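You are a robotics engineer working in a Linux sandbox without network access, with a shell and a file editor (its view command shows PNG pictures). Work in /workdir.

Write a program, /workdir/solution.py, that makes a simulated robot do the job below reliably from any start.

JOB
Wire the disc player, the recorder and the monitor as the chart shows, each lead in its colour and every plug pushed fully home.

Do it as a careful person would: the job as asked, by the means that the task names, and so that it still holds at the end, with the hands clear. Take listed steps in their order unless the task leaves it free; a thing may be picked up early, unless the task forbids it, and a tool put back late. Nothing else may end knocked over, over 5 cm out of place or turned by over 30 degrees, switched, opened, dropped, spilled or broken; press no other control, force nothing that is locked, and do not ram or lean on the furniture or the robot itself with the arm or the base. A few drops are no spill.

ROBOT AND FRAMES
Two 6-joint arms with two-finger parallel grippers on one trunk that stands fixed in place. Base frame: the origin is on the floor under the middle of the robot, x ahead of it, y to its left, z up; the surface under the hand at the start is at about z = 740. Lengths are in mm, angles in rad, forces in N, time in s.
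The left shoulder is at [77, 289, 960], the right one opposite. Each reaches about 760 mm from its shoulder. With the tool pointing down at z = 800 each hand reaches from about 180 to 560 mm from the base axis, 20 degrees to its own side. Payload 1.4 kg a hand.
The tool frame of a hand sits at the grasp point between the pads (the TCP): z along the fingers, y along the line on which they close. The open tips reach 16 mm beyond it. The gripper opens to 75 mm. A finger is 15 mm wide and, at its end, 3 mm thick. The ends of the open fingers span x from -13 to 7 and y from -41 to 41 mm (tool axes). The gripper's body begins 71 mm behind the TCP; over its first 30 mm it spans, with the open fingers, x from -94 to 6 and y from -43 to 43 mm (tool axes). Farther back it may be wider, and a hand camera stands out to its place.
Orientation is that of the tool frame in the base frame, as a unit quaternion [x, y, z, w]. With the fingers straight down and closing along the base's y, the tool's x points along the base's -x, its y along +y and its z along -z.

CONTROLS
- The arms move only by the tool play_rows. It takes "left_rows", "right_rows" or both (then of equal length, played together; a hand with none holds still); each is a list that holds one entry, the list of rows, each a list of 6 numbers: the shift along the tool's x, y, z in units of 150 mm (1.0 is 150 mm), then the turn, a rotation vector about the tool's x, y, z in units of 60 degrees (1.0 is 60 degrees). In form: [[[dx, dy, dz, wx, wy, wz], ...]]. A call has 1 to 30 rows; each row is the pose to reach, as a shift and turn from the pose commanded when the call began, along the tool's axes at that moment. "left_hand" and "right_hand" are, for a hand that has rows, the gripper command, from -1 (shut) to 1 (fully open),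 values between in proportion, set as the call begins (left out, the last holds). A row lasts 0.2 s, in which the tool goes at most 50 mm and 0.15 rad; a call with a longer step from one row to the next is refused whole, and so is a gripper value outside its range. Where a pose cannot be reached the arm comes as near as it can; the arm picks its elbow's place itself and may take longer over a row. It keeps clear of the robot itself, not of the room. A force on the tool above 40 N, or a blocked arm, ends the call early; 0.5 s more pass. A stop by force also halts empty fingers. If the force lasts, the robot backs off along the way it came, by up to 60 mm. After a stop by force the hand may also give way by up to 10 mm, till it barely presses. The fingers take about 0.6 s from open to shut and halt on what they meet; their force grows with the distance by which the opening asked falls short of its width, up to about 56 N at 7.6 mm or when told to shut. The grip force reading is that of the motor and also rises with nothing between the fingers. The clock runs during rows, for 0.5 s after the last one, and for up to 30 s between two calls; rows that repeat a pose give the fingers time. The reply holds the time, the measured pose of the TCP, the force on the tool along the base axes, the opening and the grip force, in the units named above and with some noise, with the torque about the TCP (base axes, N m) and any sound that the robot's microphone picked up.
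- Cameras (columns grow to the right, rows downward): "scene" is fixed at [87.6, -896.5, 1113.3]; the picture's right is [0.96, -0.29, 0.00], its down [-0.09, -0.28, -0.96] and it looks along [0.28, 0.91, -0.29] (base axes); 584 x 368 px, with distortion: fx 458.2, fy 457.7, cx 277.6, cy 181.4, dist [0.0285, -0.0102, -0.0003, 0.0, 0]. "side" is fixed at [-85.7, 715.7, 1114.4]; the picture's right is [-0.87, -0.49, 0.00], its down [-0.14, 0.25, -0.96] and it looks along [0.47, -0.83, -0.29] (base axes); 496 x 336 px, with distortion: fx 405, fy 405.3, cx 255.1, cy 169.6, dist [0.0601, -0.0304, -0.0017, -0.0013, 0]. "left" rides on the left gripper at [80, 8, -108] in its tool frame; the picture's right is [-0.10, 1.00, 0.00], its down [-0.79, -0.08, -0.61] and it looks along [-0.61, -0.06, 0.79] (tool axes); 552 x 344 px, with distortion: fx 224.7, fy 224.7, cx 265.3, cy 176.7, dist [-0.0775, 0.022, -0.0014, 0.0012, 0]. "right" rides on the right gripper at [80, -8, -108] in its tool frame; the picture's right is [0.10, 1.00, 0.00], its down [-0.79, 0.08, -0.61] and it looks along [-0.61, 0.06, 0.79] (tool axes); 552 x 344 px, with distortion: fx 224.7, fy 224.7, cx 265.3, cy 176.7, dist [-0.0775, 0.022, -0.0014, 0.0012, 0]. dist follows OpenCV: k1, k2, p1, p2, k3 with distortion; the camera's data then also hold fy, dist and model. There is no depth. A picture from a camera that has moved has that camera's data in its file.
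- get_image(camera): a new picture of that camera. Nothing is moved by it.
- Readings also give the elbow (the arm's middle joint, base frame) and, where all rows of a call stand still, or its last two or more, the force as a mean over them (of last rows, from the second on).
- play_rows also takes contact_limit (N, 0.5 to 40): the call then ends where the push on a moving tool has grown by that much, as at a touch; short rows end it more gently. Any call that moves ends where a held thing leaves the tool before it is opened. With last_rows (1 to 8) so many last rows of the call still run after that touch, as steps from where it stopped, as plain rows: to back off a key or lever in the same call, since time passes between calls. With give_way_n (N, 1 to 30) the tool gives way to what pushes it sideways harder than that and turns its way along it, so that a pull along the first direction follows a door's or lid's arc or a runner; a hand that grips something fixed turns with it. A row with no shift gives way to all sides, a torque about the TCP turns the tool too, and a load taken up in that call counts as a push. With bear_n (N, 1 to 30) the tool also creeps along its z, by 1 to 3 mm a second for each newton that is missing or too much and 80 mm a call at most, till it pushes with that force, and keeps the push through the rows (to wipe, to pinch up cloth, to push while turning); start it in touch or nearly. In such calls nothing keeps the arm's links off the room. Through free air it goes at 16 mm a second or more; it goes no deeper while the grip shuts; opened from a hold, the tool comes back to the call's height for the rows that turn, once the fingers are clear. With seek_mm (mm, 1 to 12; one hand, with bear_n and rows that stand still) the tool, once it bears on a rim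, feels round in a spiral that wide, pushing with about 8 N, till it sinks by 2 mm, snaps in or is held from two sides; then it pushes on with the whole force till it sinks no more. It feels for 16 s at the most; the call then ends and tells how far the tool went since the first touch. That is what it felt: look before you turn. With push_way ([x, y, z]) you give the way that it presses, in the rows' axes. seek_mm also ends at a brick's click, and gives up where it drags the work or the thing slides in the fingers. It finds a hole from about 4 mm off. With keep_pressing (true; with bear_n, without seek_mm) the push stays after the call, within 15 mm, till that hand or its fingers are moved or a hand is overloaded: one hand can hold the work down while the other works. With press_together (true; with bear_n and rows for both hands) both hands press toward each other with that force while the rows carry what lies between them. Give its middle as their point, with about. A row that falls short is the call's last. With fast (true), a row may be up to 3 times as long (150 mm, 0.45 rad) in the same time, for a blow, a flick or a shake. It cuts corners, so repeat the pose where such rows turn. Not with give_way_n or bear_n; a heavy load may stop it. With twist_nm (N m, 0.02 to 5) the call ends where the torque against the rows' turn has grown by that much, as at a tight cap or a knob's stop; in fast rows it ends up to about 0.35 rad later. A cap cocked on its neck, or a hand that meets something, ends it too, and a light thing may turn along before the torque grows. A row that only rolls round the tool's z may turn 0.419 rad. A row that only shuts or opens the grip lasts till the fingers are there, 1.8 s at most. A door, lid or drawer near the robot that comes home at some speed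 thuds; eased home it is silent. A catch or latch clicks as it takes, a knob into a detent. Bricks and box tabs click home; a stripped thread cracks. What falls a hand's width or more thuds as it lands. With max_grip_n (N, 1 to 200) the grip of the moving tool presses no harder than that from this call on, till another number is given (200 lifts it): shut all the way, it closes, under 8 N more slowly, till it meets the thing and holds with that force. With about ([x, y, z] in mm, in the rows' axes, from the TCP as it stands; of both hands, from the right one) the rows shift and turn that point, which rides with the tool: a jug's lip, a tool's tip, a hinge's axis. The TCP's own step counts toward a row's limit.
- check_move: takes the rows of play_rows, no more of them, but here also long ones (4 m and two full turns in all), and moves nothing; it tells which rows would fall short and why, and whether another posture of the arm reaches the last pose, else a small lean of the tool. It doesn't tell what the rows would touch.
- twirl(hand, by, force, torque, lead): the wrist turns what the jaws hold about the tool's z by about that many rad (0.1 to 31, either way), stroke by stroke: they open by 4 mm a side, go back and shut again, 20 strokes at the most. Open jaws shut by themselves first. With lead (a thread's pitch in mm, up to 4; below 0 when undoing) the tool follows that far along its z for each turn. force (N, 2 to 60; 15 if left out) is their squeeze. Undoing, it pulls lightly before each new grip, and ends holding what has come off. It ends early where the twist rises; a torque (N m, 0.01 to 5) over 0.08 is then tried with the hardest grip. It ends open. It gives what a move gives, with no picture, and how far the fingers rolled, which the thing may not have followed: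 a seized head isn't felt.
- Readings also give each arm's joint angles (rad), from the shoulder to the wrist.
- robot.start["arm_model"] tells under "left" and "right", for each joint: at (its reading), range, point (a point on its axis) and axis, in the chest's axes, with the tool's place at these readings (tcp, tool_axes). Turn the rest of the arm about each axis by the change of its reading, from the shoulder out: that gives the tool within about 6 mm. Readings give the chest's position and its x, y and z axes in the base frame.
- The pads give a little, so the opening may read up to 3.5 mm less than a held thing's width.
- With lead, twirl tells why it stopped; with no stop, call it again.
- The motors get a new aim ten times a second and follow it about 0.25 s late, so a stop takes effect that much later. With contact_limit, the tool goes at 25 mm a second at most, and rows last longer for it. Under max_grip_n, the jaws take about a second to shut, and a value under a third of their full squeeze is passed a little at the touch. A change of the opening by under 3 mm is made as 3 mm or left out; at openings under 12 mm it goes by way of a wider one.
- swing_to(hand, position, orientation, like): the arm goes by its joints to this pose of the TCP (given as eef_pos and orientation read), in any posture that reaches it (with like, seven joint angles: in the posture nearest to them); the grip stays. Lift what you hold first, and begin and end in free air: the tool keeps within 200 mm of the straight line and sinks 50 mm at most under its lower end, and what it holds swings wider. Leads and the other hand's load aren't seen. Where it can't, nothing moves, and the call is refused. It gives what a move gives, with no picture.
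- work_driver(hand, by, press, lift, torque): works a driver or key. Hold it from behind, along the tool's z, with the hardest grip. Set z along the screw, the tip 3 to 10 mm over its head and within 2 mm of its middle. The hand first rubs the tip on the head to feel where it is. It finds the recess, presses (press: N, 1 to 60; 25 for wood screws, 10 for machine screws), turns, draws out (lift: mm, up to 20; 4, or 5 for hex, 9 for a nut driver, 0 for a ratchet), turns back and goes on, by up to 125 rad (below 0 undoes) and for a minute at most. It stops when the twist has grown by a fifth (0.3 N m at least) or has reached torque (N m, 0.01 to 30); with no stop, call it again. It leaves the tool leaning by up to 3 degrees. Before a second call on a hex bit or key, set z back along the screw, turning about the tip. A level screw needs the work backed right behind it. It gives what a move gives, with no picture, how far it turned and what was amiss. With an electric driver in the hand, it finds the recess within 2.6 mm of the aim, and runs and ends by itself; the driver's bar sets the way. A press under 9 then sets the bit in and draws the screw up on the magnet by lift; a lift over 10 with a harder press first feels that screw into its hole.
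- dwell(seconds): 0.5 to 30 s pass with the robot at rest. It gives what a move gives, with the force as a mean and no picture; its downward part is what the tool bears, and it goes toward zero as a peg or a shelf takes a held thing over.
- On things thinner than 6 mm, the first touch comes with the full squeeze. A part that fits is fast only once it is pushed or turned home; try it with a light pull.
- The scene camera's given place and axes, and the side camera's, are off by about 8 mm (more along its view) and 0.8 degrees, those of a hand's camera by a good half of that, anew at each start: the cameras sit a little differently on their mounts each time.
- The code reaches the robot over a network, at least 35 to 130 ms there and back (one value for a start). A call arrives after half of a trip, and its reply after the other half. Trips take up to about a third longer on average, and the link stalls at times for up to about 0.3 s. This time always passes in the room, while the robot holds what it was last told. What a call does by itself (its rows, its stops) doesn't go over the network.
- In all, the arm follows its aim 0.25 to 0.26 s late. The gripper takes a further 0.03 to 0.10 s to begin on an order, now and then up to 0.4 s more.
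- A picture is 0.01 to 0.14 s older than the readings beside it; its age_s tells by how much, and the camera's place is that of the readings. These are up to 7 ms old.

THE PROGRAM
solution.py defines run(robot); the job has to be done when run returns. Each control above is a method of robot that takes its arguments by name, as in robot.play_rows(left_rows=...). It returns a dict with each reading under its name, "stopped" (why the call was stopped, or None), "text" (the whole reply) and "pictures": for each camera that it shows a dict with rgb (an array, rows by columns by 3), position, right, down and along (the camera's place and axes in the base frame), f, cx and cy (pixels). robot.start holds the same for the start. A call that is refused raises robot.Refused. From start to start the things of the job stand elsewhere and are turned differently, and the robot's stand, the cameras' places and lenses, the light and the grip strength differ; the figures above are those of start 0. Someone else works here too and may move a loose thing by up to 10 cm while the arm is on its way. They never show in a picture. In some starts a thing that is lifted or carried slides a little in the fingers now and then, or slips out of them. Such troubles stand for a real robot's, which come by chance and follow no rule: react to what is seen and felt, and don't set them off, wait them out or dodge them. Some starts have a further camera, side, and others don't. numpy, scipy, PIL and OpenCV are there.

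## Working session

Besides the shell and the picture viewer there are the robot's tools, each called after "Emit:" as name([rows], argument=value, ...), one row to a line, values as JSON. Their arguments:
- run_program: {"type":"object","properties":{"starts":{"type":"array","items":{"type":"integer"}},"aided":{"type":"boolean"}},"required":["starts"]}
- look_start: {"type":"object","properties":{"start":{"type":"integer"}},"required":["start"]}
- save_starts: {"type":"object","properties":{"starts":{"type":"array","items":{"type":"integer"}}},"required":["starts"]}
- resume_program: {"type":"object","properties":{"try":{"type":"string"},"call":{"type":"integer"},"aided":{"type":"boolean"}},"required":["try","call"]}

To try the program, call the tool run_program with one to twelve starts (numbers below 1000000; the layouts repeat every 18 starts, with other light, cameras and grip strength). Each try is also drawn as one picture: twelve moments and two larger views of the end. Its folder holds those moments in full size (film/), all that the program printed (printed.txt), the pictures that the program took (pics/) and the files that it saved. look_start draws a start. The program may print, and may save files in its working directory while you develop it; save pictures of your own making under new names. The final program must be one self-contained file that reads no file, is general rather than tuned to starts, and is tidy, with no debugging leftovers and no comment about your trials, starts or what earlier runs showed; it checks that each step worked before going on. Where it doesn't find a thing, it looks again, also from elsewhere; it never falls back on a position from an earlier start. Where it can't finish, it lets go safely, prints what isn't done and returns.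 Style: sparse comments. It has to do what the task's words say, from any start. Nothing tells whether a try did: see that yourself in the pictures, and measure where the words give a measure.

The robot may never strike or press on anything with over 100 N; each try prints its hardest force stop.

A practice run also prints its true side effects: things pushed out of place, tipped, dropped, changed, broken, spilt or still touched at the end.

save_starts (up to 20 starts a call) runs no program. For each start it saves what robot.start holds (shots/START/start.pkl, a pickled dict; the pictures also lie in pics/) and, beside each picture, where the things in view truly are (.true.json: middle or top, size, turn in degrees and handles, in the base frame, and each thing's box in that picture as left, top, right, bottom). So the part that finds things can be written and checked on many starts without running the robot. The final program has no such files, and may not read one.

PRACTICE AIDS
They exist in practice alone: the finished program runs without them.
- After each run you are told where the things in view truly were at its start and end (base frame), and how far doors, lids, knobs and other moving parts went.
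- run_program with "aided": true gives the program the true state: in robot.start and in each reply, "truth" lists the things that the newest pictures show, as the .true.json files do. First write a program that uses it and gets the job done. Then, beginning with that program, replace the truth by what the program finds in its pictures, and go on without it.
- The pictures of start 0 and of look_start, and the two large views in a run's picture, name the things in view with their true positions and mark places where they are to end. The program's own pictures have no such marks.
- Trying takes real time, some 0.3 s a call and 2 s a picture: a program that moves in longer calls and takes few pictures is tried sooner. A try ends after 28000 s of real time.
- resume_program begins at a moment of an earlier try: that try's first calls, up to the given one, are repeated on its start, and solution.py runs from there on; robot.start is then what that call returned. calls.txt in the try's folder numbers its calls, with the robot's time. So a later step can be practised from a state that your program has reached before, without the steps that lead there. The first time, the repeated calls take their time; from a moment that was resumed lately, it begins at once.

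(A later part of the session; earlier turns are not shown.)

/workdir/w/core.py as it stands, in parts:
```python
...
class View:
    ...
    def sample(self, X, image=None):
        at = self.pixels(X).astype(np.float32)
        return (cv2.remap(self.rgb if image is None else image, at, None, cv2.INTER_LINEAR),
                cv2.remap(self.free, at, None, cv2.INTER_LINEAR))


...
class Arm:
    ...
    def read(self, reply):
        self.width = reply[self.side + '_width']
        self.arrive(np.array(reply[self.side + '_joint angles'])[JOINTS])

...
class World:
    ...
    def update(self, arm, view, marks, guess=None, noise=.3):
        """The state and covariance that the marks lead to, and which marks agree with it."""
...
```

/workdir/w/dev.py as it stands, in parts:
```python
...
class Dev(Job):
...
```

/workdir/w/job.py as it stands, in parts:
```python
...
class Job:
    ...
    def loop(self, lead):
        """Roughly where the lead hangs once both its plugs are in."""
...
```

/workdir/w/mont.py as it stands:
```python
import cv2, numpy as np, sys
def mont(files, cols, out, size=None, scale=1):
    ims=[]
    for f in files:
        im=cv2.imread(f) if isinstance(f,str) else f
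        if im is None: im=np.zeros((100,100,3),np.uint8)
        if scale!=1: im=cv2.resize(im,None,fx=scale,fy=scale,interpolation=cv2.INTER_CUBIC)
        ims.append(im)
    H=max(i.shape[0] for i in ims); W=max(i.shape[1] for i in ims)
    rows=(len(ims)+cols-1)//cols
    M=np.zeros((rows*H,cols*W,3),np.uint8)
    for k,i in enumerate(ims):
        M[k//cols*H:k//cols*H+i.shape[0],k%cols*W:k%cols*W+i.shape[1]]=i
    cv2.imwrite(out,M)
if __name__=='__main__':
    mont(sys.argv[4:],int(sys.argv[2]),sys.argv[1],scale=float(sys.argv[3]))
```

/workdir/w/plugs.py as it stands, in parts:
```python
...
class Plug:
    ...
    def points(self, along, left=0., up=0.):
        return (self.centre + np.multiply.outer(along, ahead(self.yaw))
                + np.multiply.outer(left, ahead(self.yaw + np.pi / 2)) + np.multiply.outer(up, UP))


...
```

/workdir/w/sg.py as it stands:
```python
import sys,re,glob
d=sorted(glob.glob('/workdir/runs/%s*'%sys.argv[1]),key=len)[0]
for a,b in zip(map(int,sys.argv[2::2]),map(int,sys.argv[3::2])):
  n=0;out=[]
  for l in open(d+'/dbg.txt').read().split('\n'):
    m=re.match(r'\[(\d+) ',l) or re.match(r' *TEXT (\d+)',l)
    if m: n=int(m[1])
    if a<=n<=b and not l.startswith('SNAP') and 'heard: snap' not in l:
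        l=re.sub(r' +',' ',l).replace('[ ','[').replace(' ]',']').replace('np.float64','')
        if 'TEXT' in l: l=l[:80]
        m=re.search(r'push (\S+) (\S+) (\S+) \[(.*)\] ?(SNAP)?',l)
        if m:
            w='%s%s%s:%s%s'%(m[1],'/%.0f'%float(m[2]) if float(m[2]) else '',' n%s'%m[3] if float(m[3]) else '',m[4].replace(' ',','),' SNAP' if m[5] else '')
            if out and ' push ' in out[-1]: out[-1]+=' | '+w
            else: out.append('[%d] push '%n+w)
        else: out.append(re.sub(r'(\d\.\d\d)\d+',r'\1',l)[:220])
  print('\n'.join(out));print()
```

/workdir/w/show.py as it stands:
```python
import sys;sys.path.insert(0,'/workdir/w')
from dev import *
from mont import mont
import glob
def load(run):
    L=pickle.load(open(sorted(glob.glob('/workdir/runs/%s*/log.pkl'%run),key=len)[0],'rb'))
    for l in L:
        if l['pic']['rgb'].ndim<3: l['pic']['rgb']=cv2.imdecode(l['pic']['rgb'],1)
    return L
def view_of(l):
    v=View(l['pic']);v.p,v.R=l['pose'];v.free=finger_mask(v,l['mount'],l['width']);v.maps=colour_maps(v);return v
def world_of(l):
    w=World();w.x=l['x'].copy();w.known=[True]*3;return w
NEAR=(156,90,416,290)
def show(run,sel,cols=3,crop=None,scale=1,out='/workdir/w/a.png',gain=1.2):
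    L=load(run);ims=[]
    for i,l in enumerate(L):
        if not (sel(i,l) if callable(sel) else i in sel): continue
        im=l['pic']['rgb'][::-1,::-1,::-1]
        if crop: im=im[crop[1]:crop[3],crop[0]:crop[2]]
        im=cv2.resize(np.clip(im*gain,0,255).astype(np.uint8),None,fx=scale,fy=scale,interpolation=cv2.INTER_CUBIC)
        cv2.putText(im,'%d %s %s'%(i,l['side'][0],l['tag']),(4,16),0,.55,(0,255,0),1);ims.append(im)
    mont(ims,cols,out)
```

View /workdir/w/a.png

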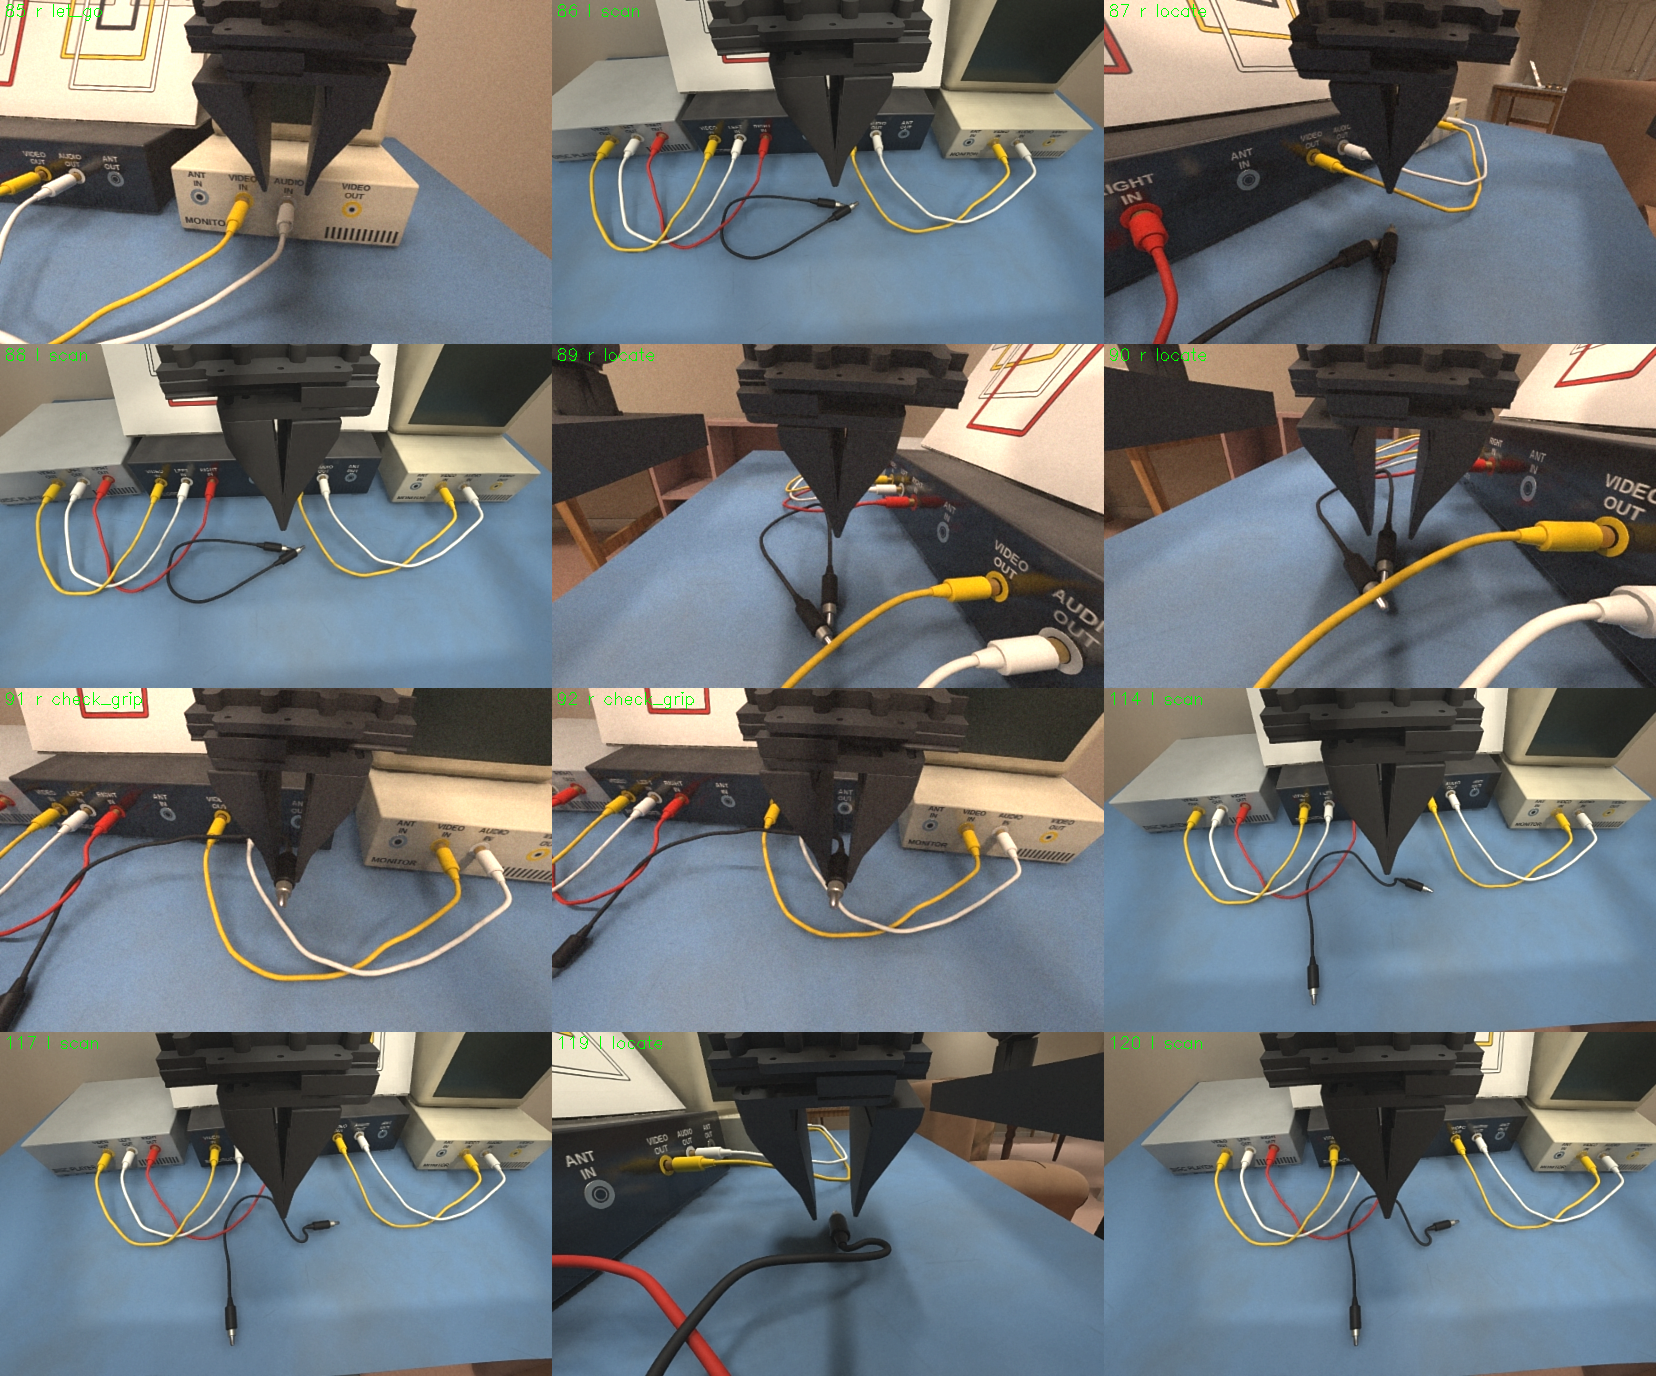

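```bash
cd /workdir && python3 w/sg.py 049_start31 786 816| cut -c1-160 | grep -v "shift\|aim";  python3 w/sg.py 049_start32 140 200 305 470| cut -c1-190 | grep -v "shift\|aim"; python3 -c "
import sys;sys.path.insert(0,'w')
from show import *
L=load('049_start32');print([(i,l['n']) for i,l in enumerate(L) if l['tag']=='scan' and i>35])
"
```

```text
[789 #176] refind [<black 294 168 170° w0.51>, <black 341 26 -80° w0.46>]
[789 #176] next lay_anew <black 341 26 -80° w1.63> False left [0. 28.] (<black 338 23 0° w0.00>, <black 338 23 0° w0.00>)
[791 #177] seen [<black 342 25 -80° w0.56>]
[794 #178] seen []
[794 #178] fouling 0
[796 #178] held [0.1 0.6 11.7] 11.3
[805 #179] empty [(1, 145), (1, 295), (2, 0), (2, 140)]
[807 #180] empty [(1, 145), (2, 0), (2, 140)]
[810 #181] empty [(1, 145), (1, 295), (2, 0)]
[812 #182] empty [(1, 145), (1, 295), (2, 0)]
[814 #183] empty [(1, 145), (1, 295)]
END t 2655 calls 815


[141 #39] order [('white', 0), ('black', 1), ('white', 1), ('yellow', 1)] 1.43
[141 #39] ==== lead white ((0, 'LEFT OUT'), (1, 'LEFT IN')) t 394
[143 #40] refind [<white 422 74 1° w0.74>, <white 355 0 1° w0.59>, <white 422 155 -1° w0.59>, <white 358 -81 -5° w0.39>]
[143 #40] next connect <white 422 155 -1° w2.05> False left [0. 28.] ((0, 'LEFT OUT'),)
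[145 #41] seen [<white 422 155 -1° w0.71>]
[148 #42] seen [<white 421 155 0° w0.55>]
[148 #42] fouling 0
[150 #42] held [2.5 -1.7 10.4] 11.5
[154 #42] move left [412. 341.2 833.1] err [13.4 -37.5 -1.4]
[154 #42] FAILED a cable caught
[155 #42] move left [416.8 154.9 767.6] err [7.8 -2.1 5.1]
[156 #42] move left [416.8 154.9 756.6] err [12.4 -4.7 8.9]
[160 #43] refind [<white 402 110 10° w0.73>, <white 355 0 1° w0.62>, <white 357 -81 -6° w0.40>, <white 433 159 -10° w0.29>]
[162 #44] refind [<white 402 110 10° w1.39>, <white 355 0 1° w1.10>, <white 357 -81 -6° w0.78>, <white 428 160 -14° w0.69>, <white 475 130 -38° w0.13>]
[162 #44] next connect <white 402 110 10° w1.32> False left [0. 28.] ((1, 'LEFT IN'),)
[164 #45] seen [<white 402 111 9° w0.71>]
[167 #46] seen [<white 402 111 9° w0.55>]
[167 #46] fouling 0
[169 #46] held [0.3 -1.1 12.] 11.5
[173 #47] tip 1.0
[181] push 3:2.2,-0.4,0.4 | 7:5.6,-0.3,-0.2
[182 #49] ENTER white (1, 'LEFT IN') (0, 0) 5.6 True
[183] push 9 n-0.10:10.4,0.1,1.4 | 11 n-0.10:11.2,-0.6,0.4 SNAP
[185 #49] RESULT (1, 'LEFT IN') heard
[190 #51] refind [<white 355 0 1° w0.59>, <white 353 -80 0° w0.51>, <white 458 174 -47° w0.42>, <white 409 179 -180° w0.16>]
[190 #51] next lay_anew <white 458 174 -47° w2.05> <white 426 207 -35° w0.00> left [0. 28.] (<white 347 220 -6° w0.00>, <white 391 206 -18° w0.00>)
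[194 #51] held [2.7 -1. 10.3] 2.2
[196 #51] move left [366.2 216.7 764.6] err [8.4 -1.2 3.4]
[197 #51] move left [342.5 220.3 759.6] err [19.9 -6.3 9.]
[197 #51] FAILED a cable caught

[305 #74] order [('white', 1), ('yellow', 1)] 0.0
[305 #74] ==== lead white ((1, 'AUDIO OUT'), (2, 'AUDIO IN')) t 939
[307 #75] refind [<white 401 -126 -22° w0.41>, <white 397 -101 35° w0.33>]
[307 #75] next connect <white 401 -126 -22° w1.99> False right [0. 28.] ((2, 'AUDIO IN'),)
[309 #76] seen [<white 394 -124 -24° w0.46>]
[312 #77] seen [<white 389 -122 -21° w0.35>]
[312 #77] fouling 16
[314 #77] held [1.3 1.4 11.4] 11.4
[319 #78] tip None
[321 #79] tip 6.5
[321 #79] FAILED a white plug sat askew in the fingers
[327 #80] refind [<white 455 -164 -31° w0.52>, <white 402 -123 -35° w0.44>, <white 371 -97 90° w0.11>]
[327 #80] next connect <white 455 -164 -31° w2.31> False right [0. 28.] ((2, 'AUDIO IN'),)
[329 #81] seen [<white 450 -160 -32° w0.60>]
[332 #82] seen [<white 453 -162 -31° w0.38>]
[332 #82] fouling 0
[334 #82] held [1.5 -0.6 10.6] 12.0
[339 #83] tip 0.5
[346] push 3:0.2,-0.1,-1.5 | 7:-0.7,0.1,-2.1
[348 #85] drag [0.8 -0.1 -11.5]
[349 #85] true [496.0, 181.0, 785.0] tilt 0 yaw 1.0
[349 #85] ENTER white (2, 'AUDIO IN') (0, 0) -0.7 False
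[360] push 3:3.6,0.6,-1.3 | 7:8.2,0.9,-1.5
[361 #87] ENTER white (2, 'AUDIO IN') (0, 2.2) 8.2 True
[362] push 9 n-0.10:13.2,1.,-1. SNAP
[363 #87] RESULT (2, 'AUDIO IN') heard
[368 #89] refind [<white 451 -207 117° w0.73>]
[368 #89] next lay_anew <white 451 -207 117° w1.99> False right [0. 0.] (<white 422 -208 0° w0.00>, <white 422 -208 0° w0.00>)
[370 #90] look locate right 0 jump [-1.2 0.3 -0.5]
[370 #90] seen [<white 434 -203 71° w0.21>]
[370 #90] FAILED a white plug had moved
[374 #91] refind [<white 448 -204 113° w0.43>]
[374 #91] next lay_anew <white 448 -204 113° w1.99> <white 471 -243 133° w0.00> right [180. 28.] (<white 406 -337 74° w0.00>, <white 427 -297 54° w0.00>)
[378 #91] held [1.4 2.7 10.5] 1.4
[379 #91] move right [444.9 -275.8 765.1] err [40. 37.7 1.6]
[379 #91] FAILED a cable caught
[383 #92] refind [<white 461 -173 125° w0.47>]
[383 #92] next lay_anew <white 461 -173 125° w1.99> False right [0. 0.] (<white 392 -208 0° w0.00>, <white 392 -208 0° w0.00>)
[386 #93] look locate right 0 jump [-0.5 1.1 -0.6]
[386 #93] seen [<white 443 -175 100° w0.22>]
[386 #93] FAILED a white plug had moved
[390 #94] refind [<white 461 -172 124° w0.48>]
[390 #94] next lay_anew <white 461 -172 124° w1.99> False right [0. 0.] (<white 393 -208 0° w0.00>, <white 393 -208 0° w0.00>)
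[392 #95] look locate right 0 jump [-0.5 0.3 -0.1]
[392 #95] seen [<white 447 -182 110° w0.17>]
[392 #95] FAILED a white plug had moved
[396 #96] refind [<white 462 -173 123° w0.54>, <white 486 -202 -45° w0.11>]
[396 #96] next lay_anew <white 462 -173 123° w1.99> False right [0. 0.] (<white 393 -208 0° w0.00>, <white 393 -208 0° w0.00>)
[398 #97] look locate right 0 jump [-0.8 0.3 -0.6]
[398 #97] seen [<white 447 -182 111° w0.17>]
[398 #97] FAILED a white plug had moved
[402 #98] refind [<white 462 -176 118° w0.68>]
[402 #98] next lay_anew <white 462 -176 118° w1.99> False right [0. 0.] (<white 423 -240 80° w0.00>, <white 423 -240 80° w0.00>)
[404 #99] look locate right 0 jump [-0.5 0. -0.3]
[404 #99] seen [<white 450 -186 121° w0.18>]
[404 #99] FAILED a white plug had moved
[406 #99] order [('yellow', 1)] 0
[406 #99] ==== lead yellow ((1, 'VIDEO OUT'), (2, 'VIDEO IN')) t 1273
[408 #100] refind [<yellow 344 -195 13° w0.75>, <yellow 369 -276 12° w0.67>]
[408 #100] next connect <yellow 344 -195 13° w2.31> False right [0. 28.] ((1, 'VIDEO OUT'),)
[410 #101] seen [<yellow 343 -195 15° w0.71>]
 TEXT 411 None ["right hand out of reach, approached as far as the arm can: row 
[412 #101] move right [301.8 -206.5 774.] err [1. 0.8 24.1]
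[415 #102] seen [<yellow 350 -196 11° w0.50>]
[415 #102] fouling 0
 TEXT 417 stopped in row 4 (right hand): the force on the tool passed its limit 
[417 #102] held [-3.8 1.1 12.4] 11.5
[423 #103] tip 0.5
[436] push 3:2.8,0.2,0.3 | 7:9.,-1.1,-0.6
[437 #105] ENTER yellow (1, 'VIDEO OUT') (0, 0) 9.0 True
[438] push 9 n-0.10:11.,0.,0.7 | 11 n-0.10:14.7,-0.4,0.5 SNAP
[440 #105] RESULT (1, 'VIDEO OUT') heard
[445 #107] refind [<yellow 357 -189 -69° w0.76>]
[445 #107] next connect <yellow 357 -189 -69° w2.12> False right [0. 28.] ((2, 'VIDEO IN'),)
[447 #108] seen [<yellow 358 -190 -69° w0.71>]
[450 #109] seen [<yellow 359 -193 -68° w0.43>]
[450 #109] fouling 0
[452 #109] held [-1.7 1.1 12.4] 11.6
[457 #110] tip 0.25
[465] push 3:3.5,0.6,0.9 | 7:6.6,1.2,0.4
[466 #112] ENTER yellow (2, 'VIDEO IN') (0, 0) 6.6 True
[467] push 9 n-0.10:9.5,1.3,1.4 | 11 n-0.10:13.5,1.1,1.4 SNAP
[469 #112] RESULT (2, 'VIDEO IN') heard

[(40, 143), (43, 160), (44, 162), (51, 190), (52, 201), (53, 203), (60, 233), (67, 268), (75, 307), (80, 327), (89, 368), (91, 374), (92, 383), (94, 390), (96, 396), (98, 402), (100, 408), (107, 445), (114, 474), (115, 476), (116, 479), (117, 481), (118, 483), (119, 485), (121, 491), (123, 497), (125, 503), (127, 509), (129, 515), (130, 522), (131, 529), (134, 540), (135, 542), (136, 545), (137, 547), (138, 549), (139, 551), (142, 560), (144, 566), (146, 572), (148, 578), (150, 584), (152, 590), (155, 602), (157, 608), (158, 610), (159, 613), (160, 615), (161, 617)]
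```

```bash
cd /workdir && python3 -c "
import sys;sys.path.insert(0,'w')
from show import *
show('049_start32',[40,43,51,67,75,77,78,80,83,89,90,92,93,119,157],cols=3)
"
```

```text
(no output)
```

View /workdir/w/a.png

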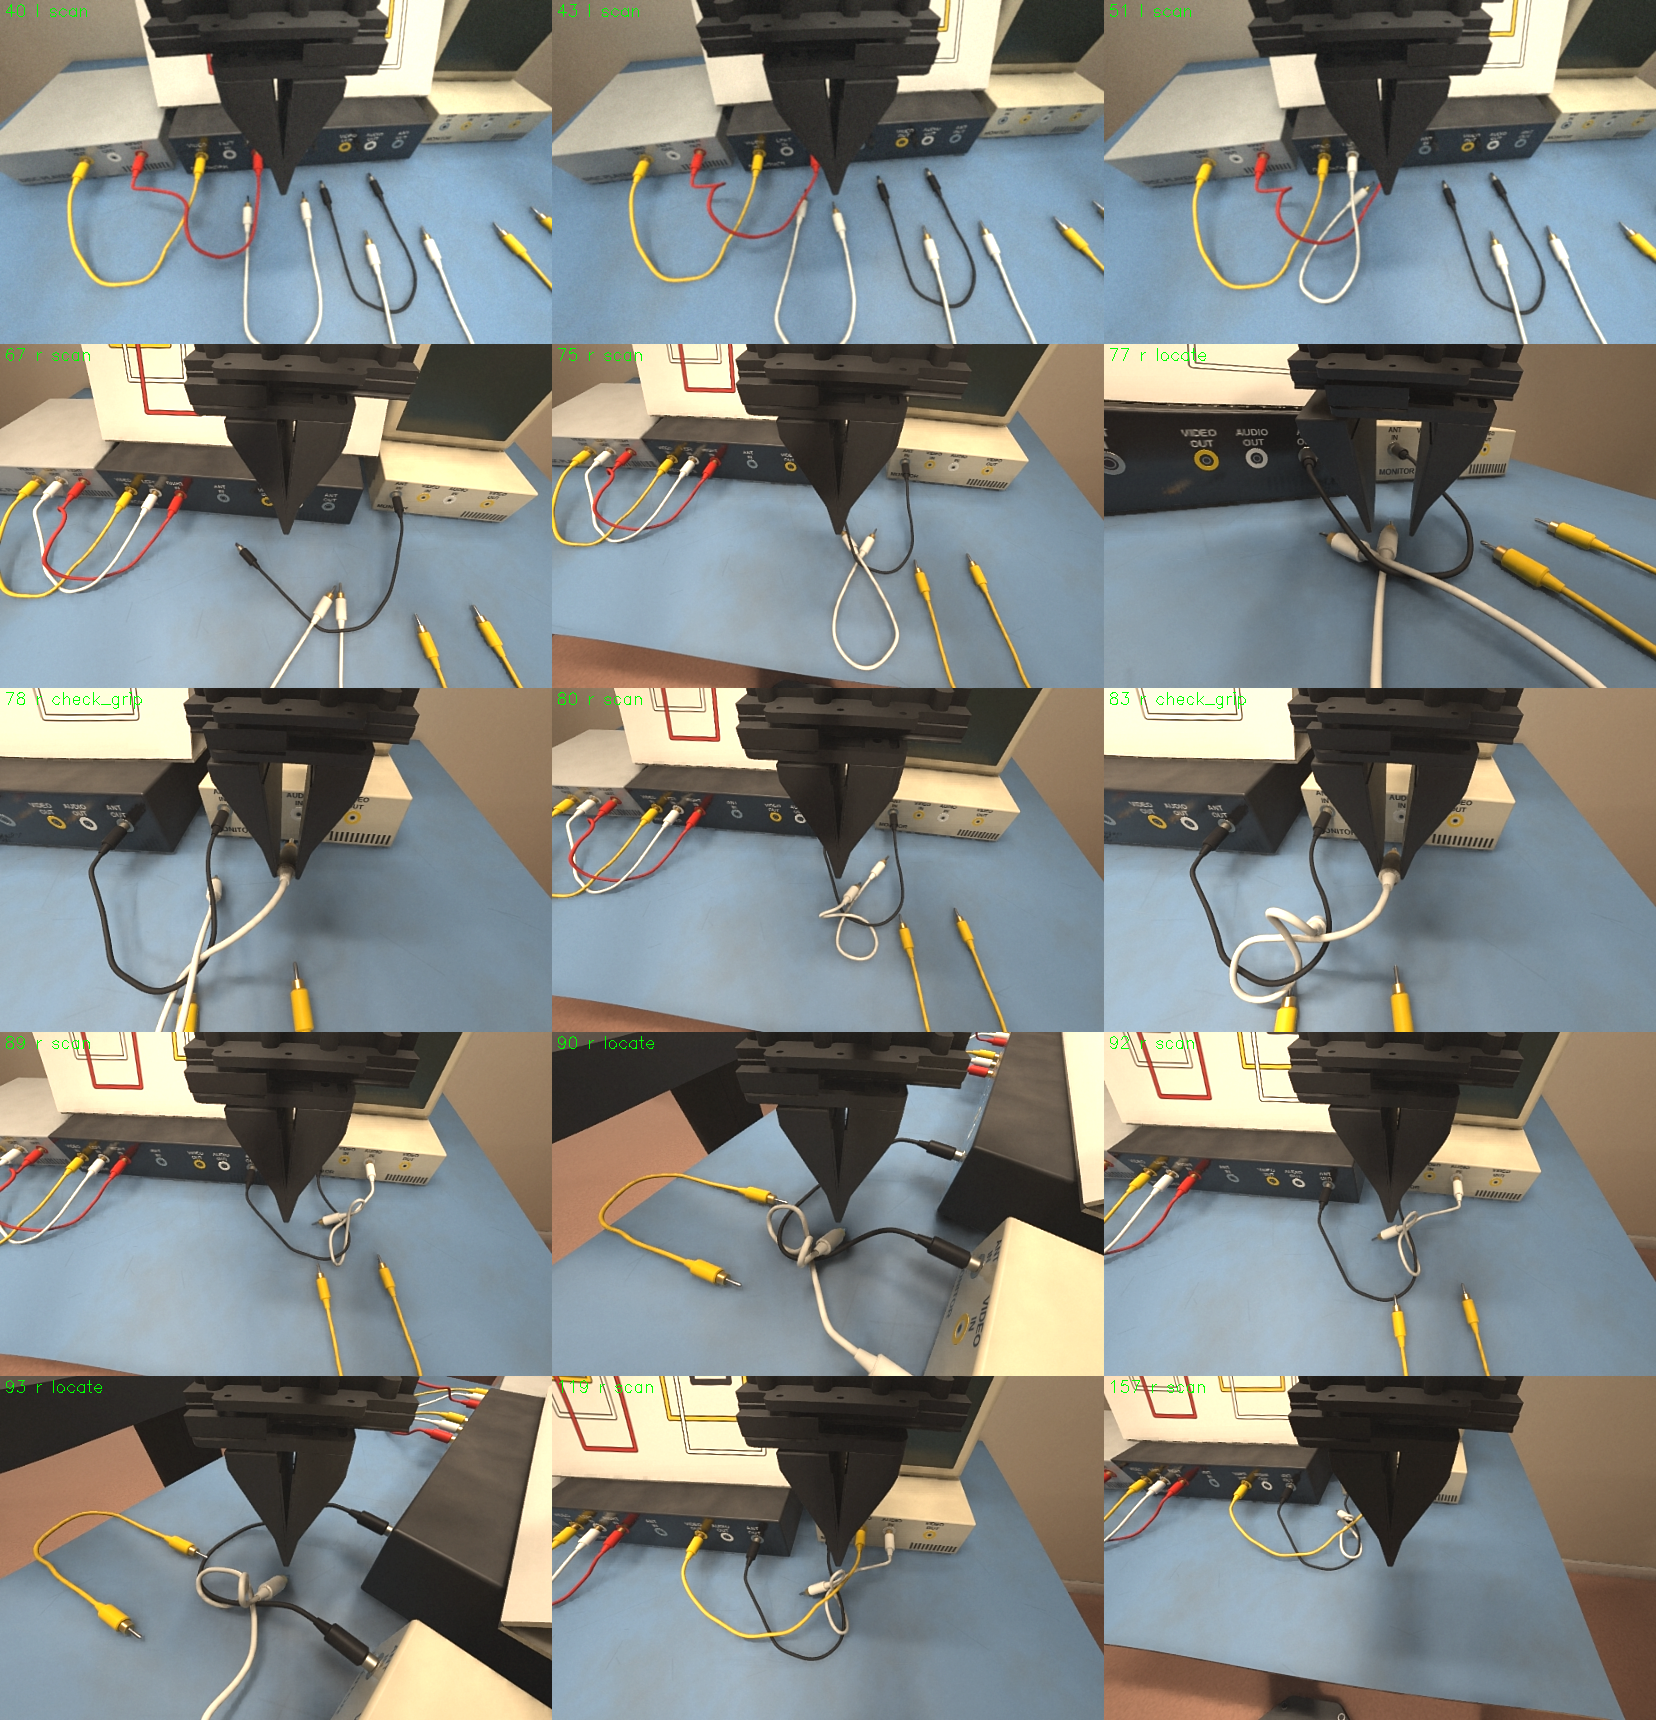

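```bash
cd /workdir && cat w/t21.py | head -50; python3 - <<'E'
import glob,re,os
for d in sorted(glob.glob('/workdir/runs/0[2-4]*')):
    if glob.glob(d+'/snap_lead*.pkl') and os.path.exists(d+'/log.pkl'):
        t=open(d+'/dbg.txt').read()
        if '] found' in t: print(os.path.basename(d),end=' ')
E
ls shots | head -40 | tr '\n' ' '; python3 -c "import matplotlib; print('mpl')"
```

```text
from show import *
def state(run,snap):
    j=Dev.__new__(Dev);j.__dict__.update(pickle.load(open('/workdir/runs/%s/snap_%s.pkl'%(run,snap),'rb')));j.note=print
    for l in j.leads:
        if not hasattr(l,'misses'): l.misses=[]
    return j
if __name__=='__main__':
    import job
    Job.move_plug=None
    for run,snap in (('025_start0','lead0'),('025_start10','lead0')):
        j=state(run,snap);j.next_lead(j.leads)
        for l in j.leads:
            t=time.time();c=j.choose(l);print('  ',c[0].__name__,c[1],c[3].side,c[5:],'%.1f'%(time.time()-t))
    for run,snap,n in (('025_start0','p336',0),('025_start0','p306',0),('025_start0','p253',2),('025_start10','p130',0),('025_start10','p84',2)):
        j=state(run,snap);l,p=j.last_move[:2];l.misses=[p.centre]*n
        t=time.time();c=j.choose(l);print(run,snap,c[0].__name__,c[1],c[2],c[3].side,c[4:],'%.1f'%(time.time()-t))
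024_start10 024_start3 025_start0 025_start10 028_start0 028_start1 028_start2 028_start4 028_start5 028_start6 031_start11 031_start2 031_start4 031_start6 031_start8 031_start9 039_start12 039_start13 039_start14 039_start15 039_start16 039_start3 049_start20 049_start24 049_start31 049_start32 0 1 10 11 12 13 14 15 16 17 2 3 4 5 6 7 8 9 Traceback (most recent call last):
  File "<string>", line 1, in <module>
    import matplotlib; print('mpl')
    ^^^^^^^^^^^^^^^^^
ModuleNotFoundError: No module named 'matplotlib'
```

```bash
cd /workdir && cat > w/lay.py <<'E'
from show import *
def first_state(run):
    fs=glob.glob('/workdir/runs/%s/snap_lead*.pkl'%run)
    st=min((pickle.load(open(f,'rb')) for f in fs),key=lambda s:s['n'])
    j=Dev.__new__(Dev);j.__dict__.update(st);j.note=lambda *a:None
    for l in j.leads:
        l.misses=[];l.unsure=[];l.looks=0;l.laid=[]
        for p in l.plugs:
            if not hasattr(p,'cable'): p.cable=[]
    return j
RUNS={0:'028_start0',1:'028_start1',2:'049_start20',3:'039_start3',4:'031_start4',5:'028_start5',6:'049_start24',8:'031_start8',9:'031_start9',10:'025_start10',11:'031_start11',12:'039_start12',13:'049_start31',14:'049_start32',15:'039_start15',16:'039_start16'}
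def ortho(run,S=.85):
    L=[l for l in load(run)[6:12] if l['tag']=='scan']
    Y,X=np.meshgrid(np.arange(480,-420,-1/S),np.arange(580,190,-1/S));P=np.dstack([X,Y,X*0+L[-1]['x'][9]-41])
    best=np.zeros(X.shape);im=np.zeros(X.shape+(3,))
    for l in L:
        v=view_of(l);c,f=v.sample(P);w=(f>.99)/np.linalg.norm(P-v.p,axis=-1);m=w>best;im[m]=c[m];best[m]=w[m]
    return np.clip(im[...,::-1]*1.15,0,255).astype(np.uint8).copy()
BGR=dict(red=(0,0,255),yellow=(0,255,255),white=(255,255,255),black=(0,0,0))
def draw(k,run,S=.85):
    im=ortho(run,S);j=first_state(run)
    for l in j.leads:
        for x,y,_ in j.loop(l): cv2.circle(im,(int((480-y)*S),int((580-x)*S)),1,BGR[l.colour],-1)
    cv2.putText(im,str(k),(5,22),0,.8,(0,255,0),2);return im
if __name__=='__main__':
    ks=list(map(int,sys.argv[1:]));mont([draw(k,RUNS[k]) for k in ks],2,'/workdir/w/a.png')
E
cd w && python3 lay.py 0 1 2 3 4 5 6 8 && cp a.png b.png && python3 lay.py 9 10 11 12 13 14 15 16
```

```text
(no output)
```

View /workdir/w/b.png

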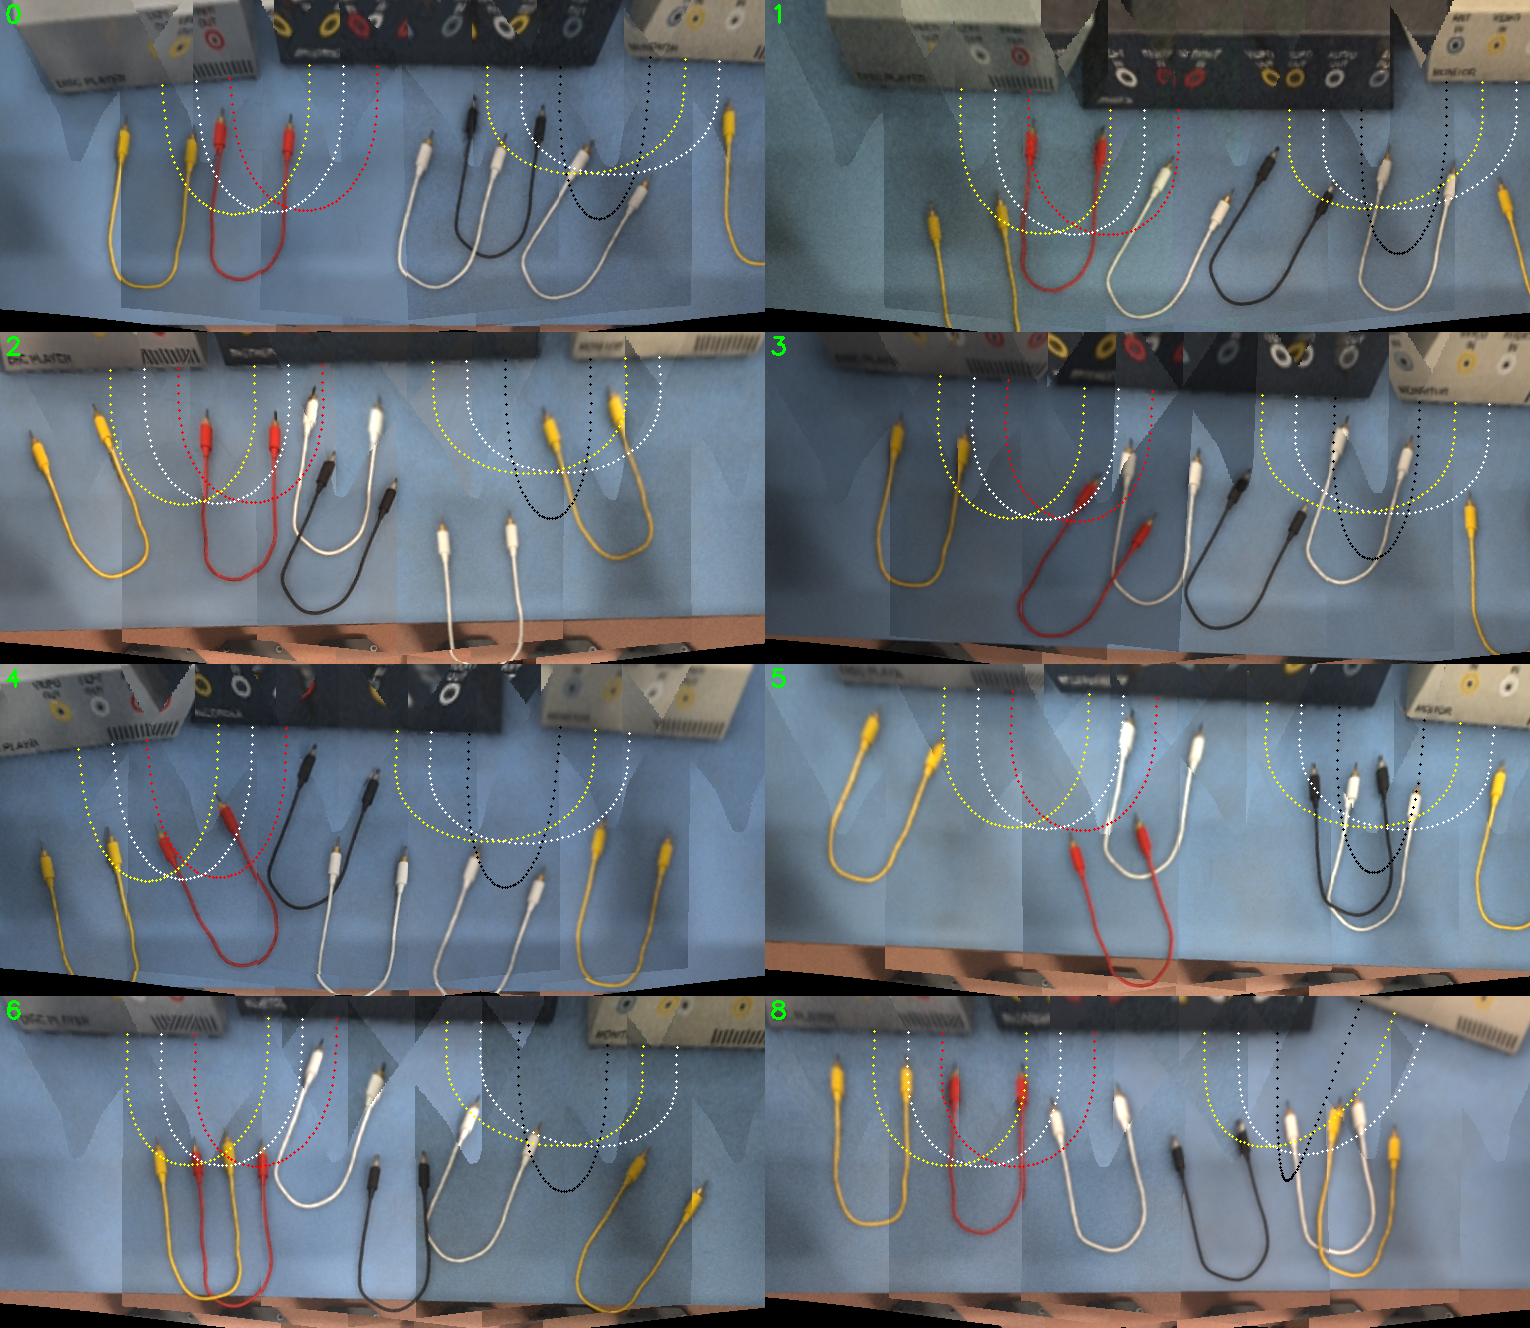

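View /workdir/w/a.png

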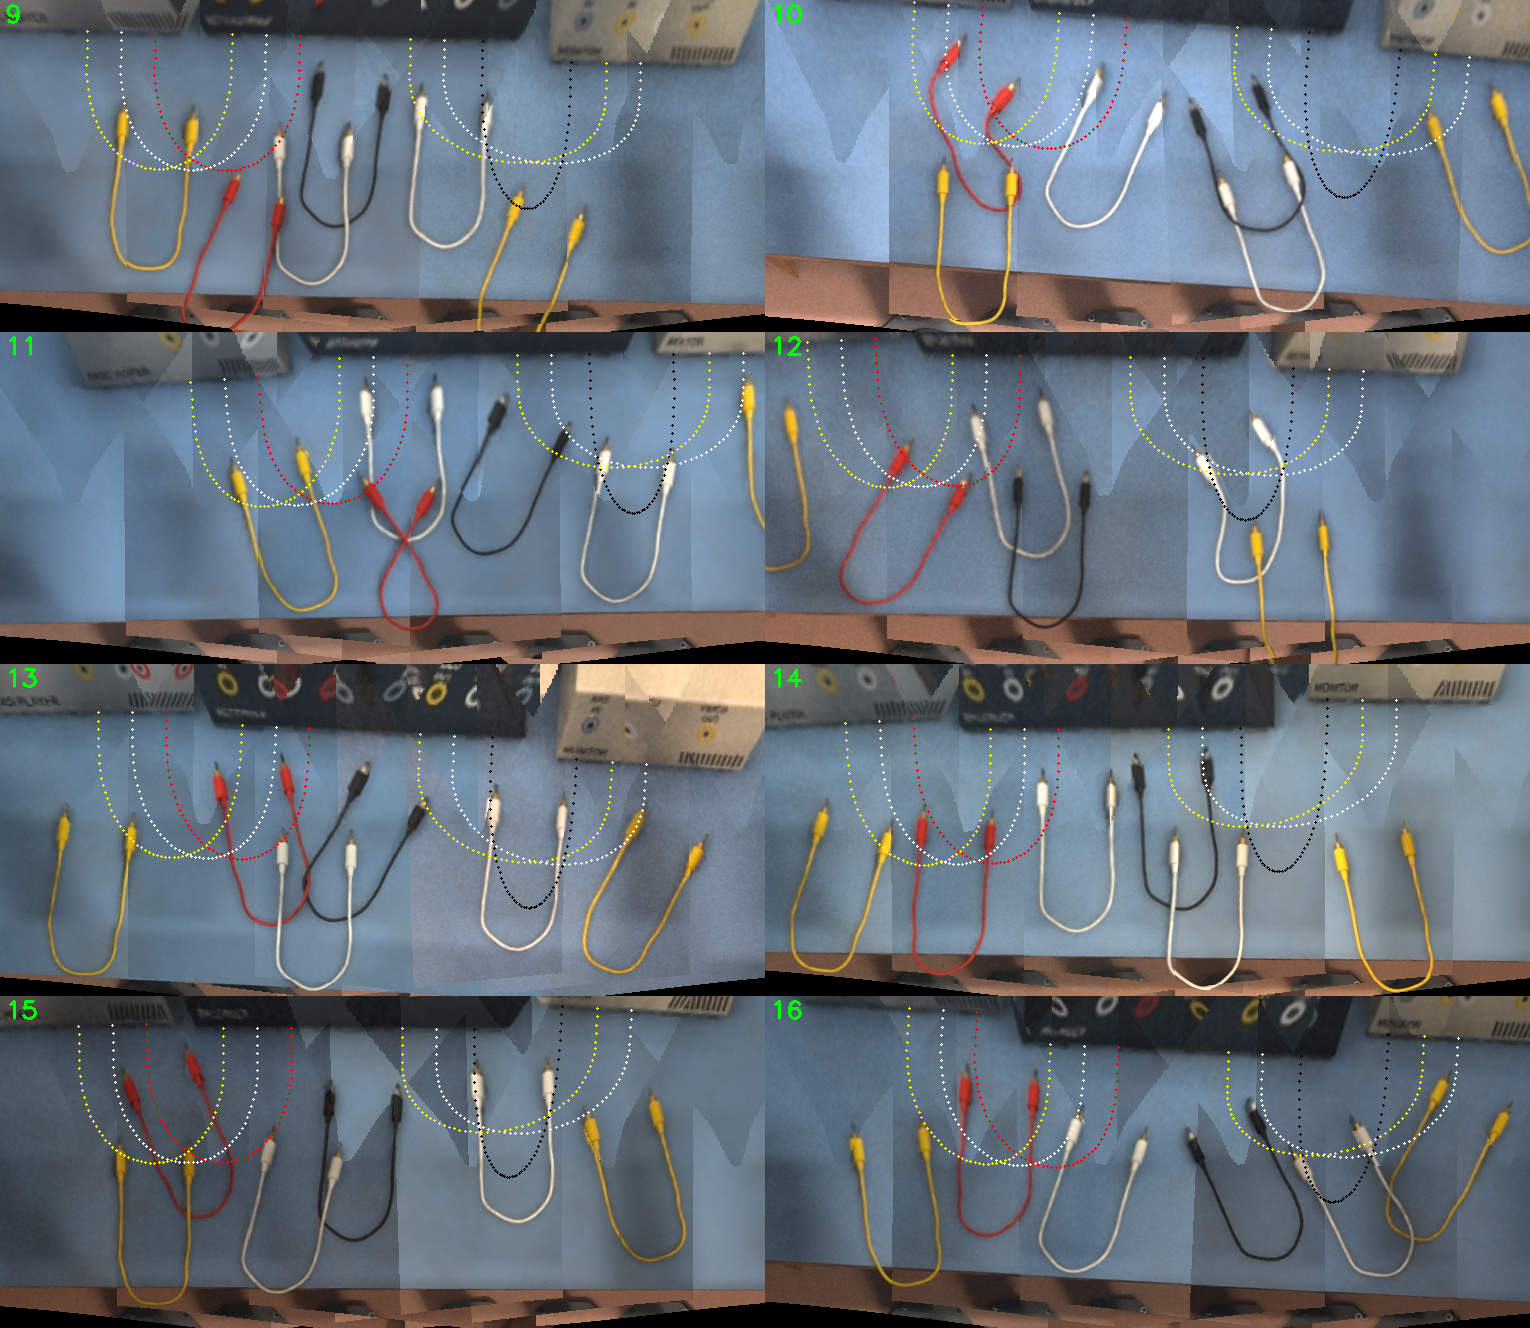

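```bash
cd /workdir/w && cat > bench.py <<'E'
from show import *
from lay import first_state
import os
def truth_plugs(l):
    return [(t['name'].split()[0],np.array(t['centre']),np.radians(t['yaw']+90),t['tilt']) for t in (l['truth'] or []) if t['name'].endswith('plug')]
def frame(run,L):
    j=first_state(run);T=sum((truth_plugs(l) for l in L[6:12]),[]);A=[];B=[]
    for p in (p for l in j.leads for p in l.plugs):
        c=[t for t in T if t[0]==p.colour and np.linalg.norm(t[1]-p.centre)<55]
        if c: A.append(min(c,key=lambda t:np.linalg.norm(t[1]-p.centre))[1][:2]@[1,1j]);B.append(p.centre[:2]@[1,1j])
    A,B=np.array(A),np.array(B);w=np.ones(len(A))
    for _ in range(8):
        a,b=np.average(A,weights=w),np.average(B,weights=w);r=(w*(B-b)*np.conj(A-a)).sum();r/=abs(r);w=1/(1+(abs((A-a)*r+b-B)/4)**2)
    return lambda c,y:(np.array([((c[0]+1j*c[1]-a)*r+b).real,((c[0]+1j*c[1]-a)*r+b).imag,c[2]]),y+np.angle(r))
def build():
    out=[]
    for run in ['031_start%d'%k for k in (11,2,4,6,8,9)]+['039_start%d'%k for k in (12,13,14,15,16,3)]+['049_start%d'%k for k in (20,24,31,32)]:
        L=load(run);f=frame(run,L);last=[]
        for i,l in enumerate(L[:150]):
            if l['tag']!='scan' or i<12 or not l['truth']: continue
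            T=[(t[0],*f(t[1],t[2]),t[3],t[1][2]) for t in truth_plugs(l)]
            key=(l['side'],tuple((l['pose'][0]//30).tolist()),tuple(tuple((t[1]//8).tolist()) for t in T))
            if key in last or not any(t[4]<760 for t in T): continue
            last.append(key);out.append((run,i,l,T))
    pickle.dump(out,open('bench.pkl','wb'));print(len(out))
def score(fn,show_bad=True):
    n=hit=rev=miss=0;bad=[];ws=[]
    for run,i,l,T in pickle.load(open('bench.pkl','rb')):
        v=view_of(l);w=world_of(l);T=[t for t in T if t[4]<752 and abs(t[1][1]-v.p[1])<200 and v.sample(t[1][None,None]+np.array([[[0,0,0],[15,0,0],[-15,0,0],[0,15,0],[0,-15,0]]]))[1].min()>.9]
        if not T: continue
        F=fn(v,w,{t[0] for t in T})
        for t in T:
            n+=1;c=[p for p in F if p.colour==t[0] and np.linalg.norm((p.centre-t[1])[:2])<13]
            if not c: miss+=1;bad.append((run,i,t[0],'miss',t[1][:2].round()));continue
            p=min(c,key=lambda p:np.linalg.norm(p.centre-t[1]))
            if np.cos(p.yaw-t[2])<0: rev+=1;bad.append((run,i,t[0],'rev',t[1][:2].round(),round(p.worth,2)))
            else: hit+=1;ws.append(p.worth)
    print('n',n,'hit',hit,'rev',rev,'miss',miss,'worth',np.percentile(ws,[3,10,50]).round(2).tolist())
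    if show_bad:
        for b in bad: print(*b)
if __name__=='__main__':
    if not os.path.exists('bench.pkl'): build()
    score(lying_plugs)
E
time python3 bench.py 2>&1 | tail -60
```

```text
031_start11 26 red rev [384.  46.] 0.75
031_start11 26 red rev [377. -22.] 0.64
031_start11 32 red rev [384.  46.] 0.79
031_start11 32 red rev [377. -22.] 0.75
031_start11 44 red rev [397. 104.] 0.79
031_start4 18 white miss [333.   8.]
031_start4 34 white miss [333.   9.]
031_start4 47 black miss [436.  58.]
031_start4 48 black rev [411.  61.] 0.31
031_start4 48 black miss [436.  58.]
031_start4 49 black miss [411.  61.]
031_start4 51 white miss [351. -67.]
031_start4 51 white miss [346. -85.]
031_start4 53 black rev [412.  67.] 0.35
031_start4 53 black rev [440.  60.] 0.38
031_start4 56 black rev [406.  75.] 0.22
031_start4 56 black rev [432.  75.] 0.5
031_start4 57 black miss [432.  75.]
031_start4 58 black miss [432.  75.]
031_start4 66 black rev [382.  93.] 0.78
031_start4 66 black rev [425.  91.] 0.64
031_start4 72 black rev [425. -12.] 0.57
031_start4 75 black rev [425. -26.] 0.72
031_start4 75 black rev [425.  91.] 0.58
031_start4 78 black rev [418. 112.] 0.58
031_start4 84 black rev [418. 112.] 0.59
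031_start6 43 white miss [482. 114.]
031_start6 49 white miss [482. 114.]
031_start6 49 white miss [463.  38.]
031_start6 55 white miss [482. 114.]
031_start6 55 white miss [463.  38.]
031_start6 61 white miss [463.  38.]
031_start6 62 white miss [482. 115.]
031_start6 68 white miss [482. 115.]
031_start6 103 white miss [447. 155.]
031_start6 104 white miss [447. 155.]
031_start6 112 white miss [426. 211.]
031_start6 113 white miss [426. 211.]
031_start6 141 white miss [458. 156.]
031_start8 38 yellow miss [475. 314.]
031_start9 30 white miss [402. 153.]
039_start12 19 white miss [461. 228.]
039_start12 19 white miss [479. 151.]
039_start12 51 white miss [461. 228.]
039_start12 69 black rev [441.  22.] 0.18
039_start13 48 yellow rev [365. 341.] 0.46
039_start13 55 yellow rev [365. 341.] 0.46
039_start14 87 yellow miss [ 366. -289.]
039_start14 94 yellow miss [ 366. -289.]
039_start14 101 yellow miss [ 366. -289.]
039_start14 102 yellow miss [ 366. -289.]
039_start14 103 yellow miss [ 366. -289.]
039_start14 105 yellow rev [ 366. -289.] 0.11
039_start14 107 yellow miss [ 366. -289.]
039_start15 28 white miss [394. 163.]
039_start15 115 white miss [365. 257.]
039_start15 116 white miss [365. 257.]
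039_start16 95 yellow miss [ 462. -314.]
049_start31 86 black rev [396.  28.] 0.55
049_start31 88 black rev [396.  28.] 0.49
real	2m7.335s
user	2m3.119s
sys	0m1.664s
```

```bash
cd /workdir/w && cat > crops.py <<'E'
from bench import *
def crops(cases,fn=lying_plugs,cols=7):
    B={(r,i):(l,T) for r,i,l,T in pickle.load(open('bench.pkl','rb'))};ims=[]
    for run,i,c,x,y in cases:
        l,T=B[run,i];v=view_of(l);w=world_of(l);S=2.2
        Y,X=np.meshgrid(y+np.arange(50,-50,-1/S),x+np.arange(50,-50,-1/S));im=np.clip(v.sample(np.dstack([X,Y,X*0+w.table+6.5]))[0][...,::-1]*1.3,0,255).astype(np.uint8).copy()
        at=lambda P:(int((y+50-P[1])*S),int((x+50-P[0])*S))
        for p in fn(v,w,[c]):
            cv2.arrowedLine(im,at(p.centre),at(p.points(18.)),(0,255,0),1,tipLength=.3);cv2.putText(im,'%.2f'%p.worth,at(p.centre),0,.35,(255,0,255),1)
        cv2.putText(im,'%s %d'%(run.replace('start',''),i),(2,12),0,.4,(0,255,0),1);ims.append(im)
    mont(ims,cols,'/workdir/w/a.png')
CASES=[('031_start11',26,'red',384,46),('031_start4',18,'white',333,8),('031_start4',47,'black',436,58),('031_start4',48,'black',420,60),('031_start4',51,'white',350,-75),('031_start4',53,'black',425,62),('031_start4',56,'black',420,75),('031_start4',57,'black',432,75),('031_start4',66,'black',400,92),('031_start4',75,'black',425,-26),('031_start6',43,'white',482,114),('031_start6',49,'white',463,38),('031_start6',103,'white',447,155),('031_start6',112,'white',426,211),('031_start8',38,'yellow',475,314),('031_start9',30,'white',402,153),('039_start12',19,'white',461,228),('039_start12',19,'white',479,151),('039_start12',69,'black',441,22),('039_start13',48,'yellow',365,341),('039_start14',87,'yellow',366,-289),('039_start14',102,'yellow',366,-289),('039_start15',28,'white',394,163),('039_start15',115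,'white',365,257),('039_start16',95,'yellow',462,-314),('049_start31',86,'black',396,28),('049_start31',88,'black',396,28)]
if __name__=='__main__': crops(CASES)
E
python3 crops.py
```

```text
(no output)
```

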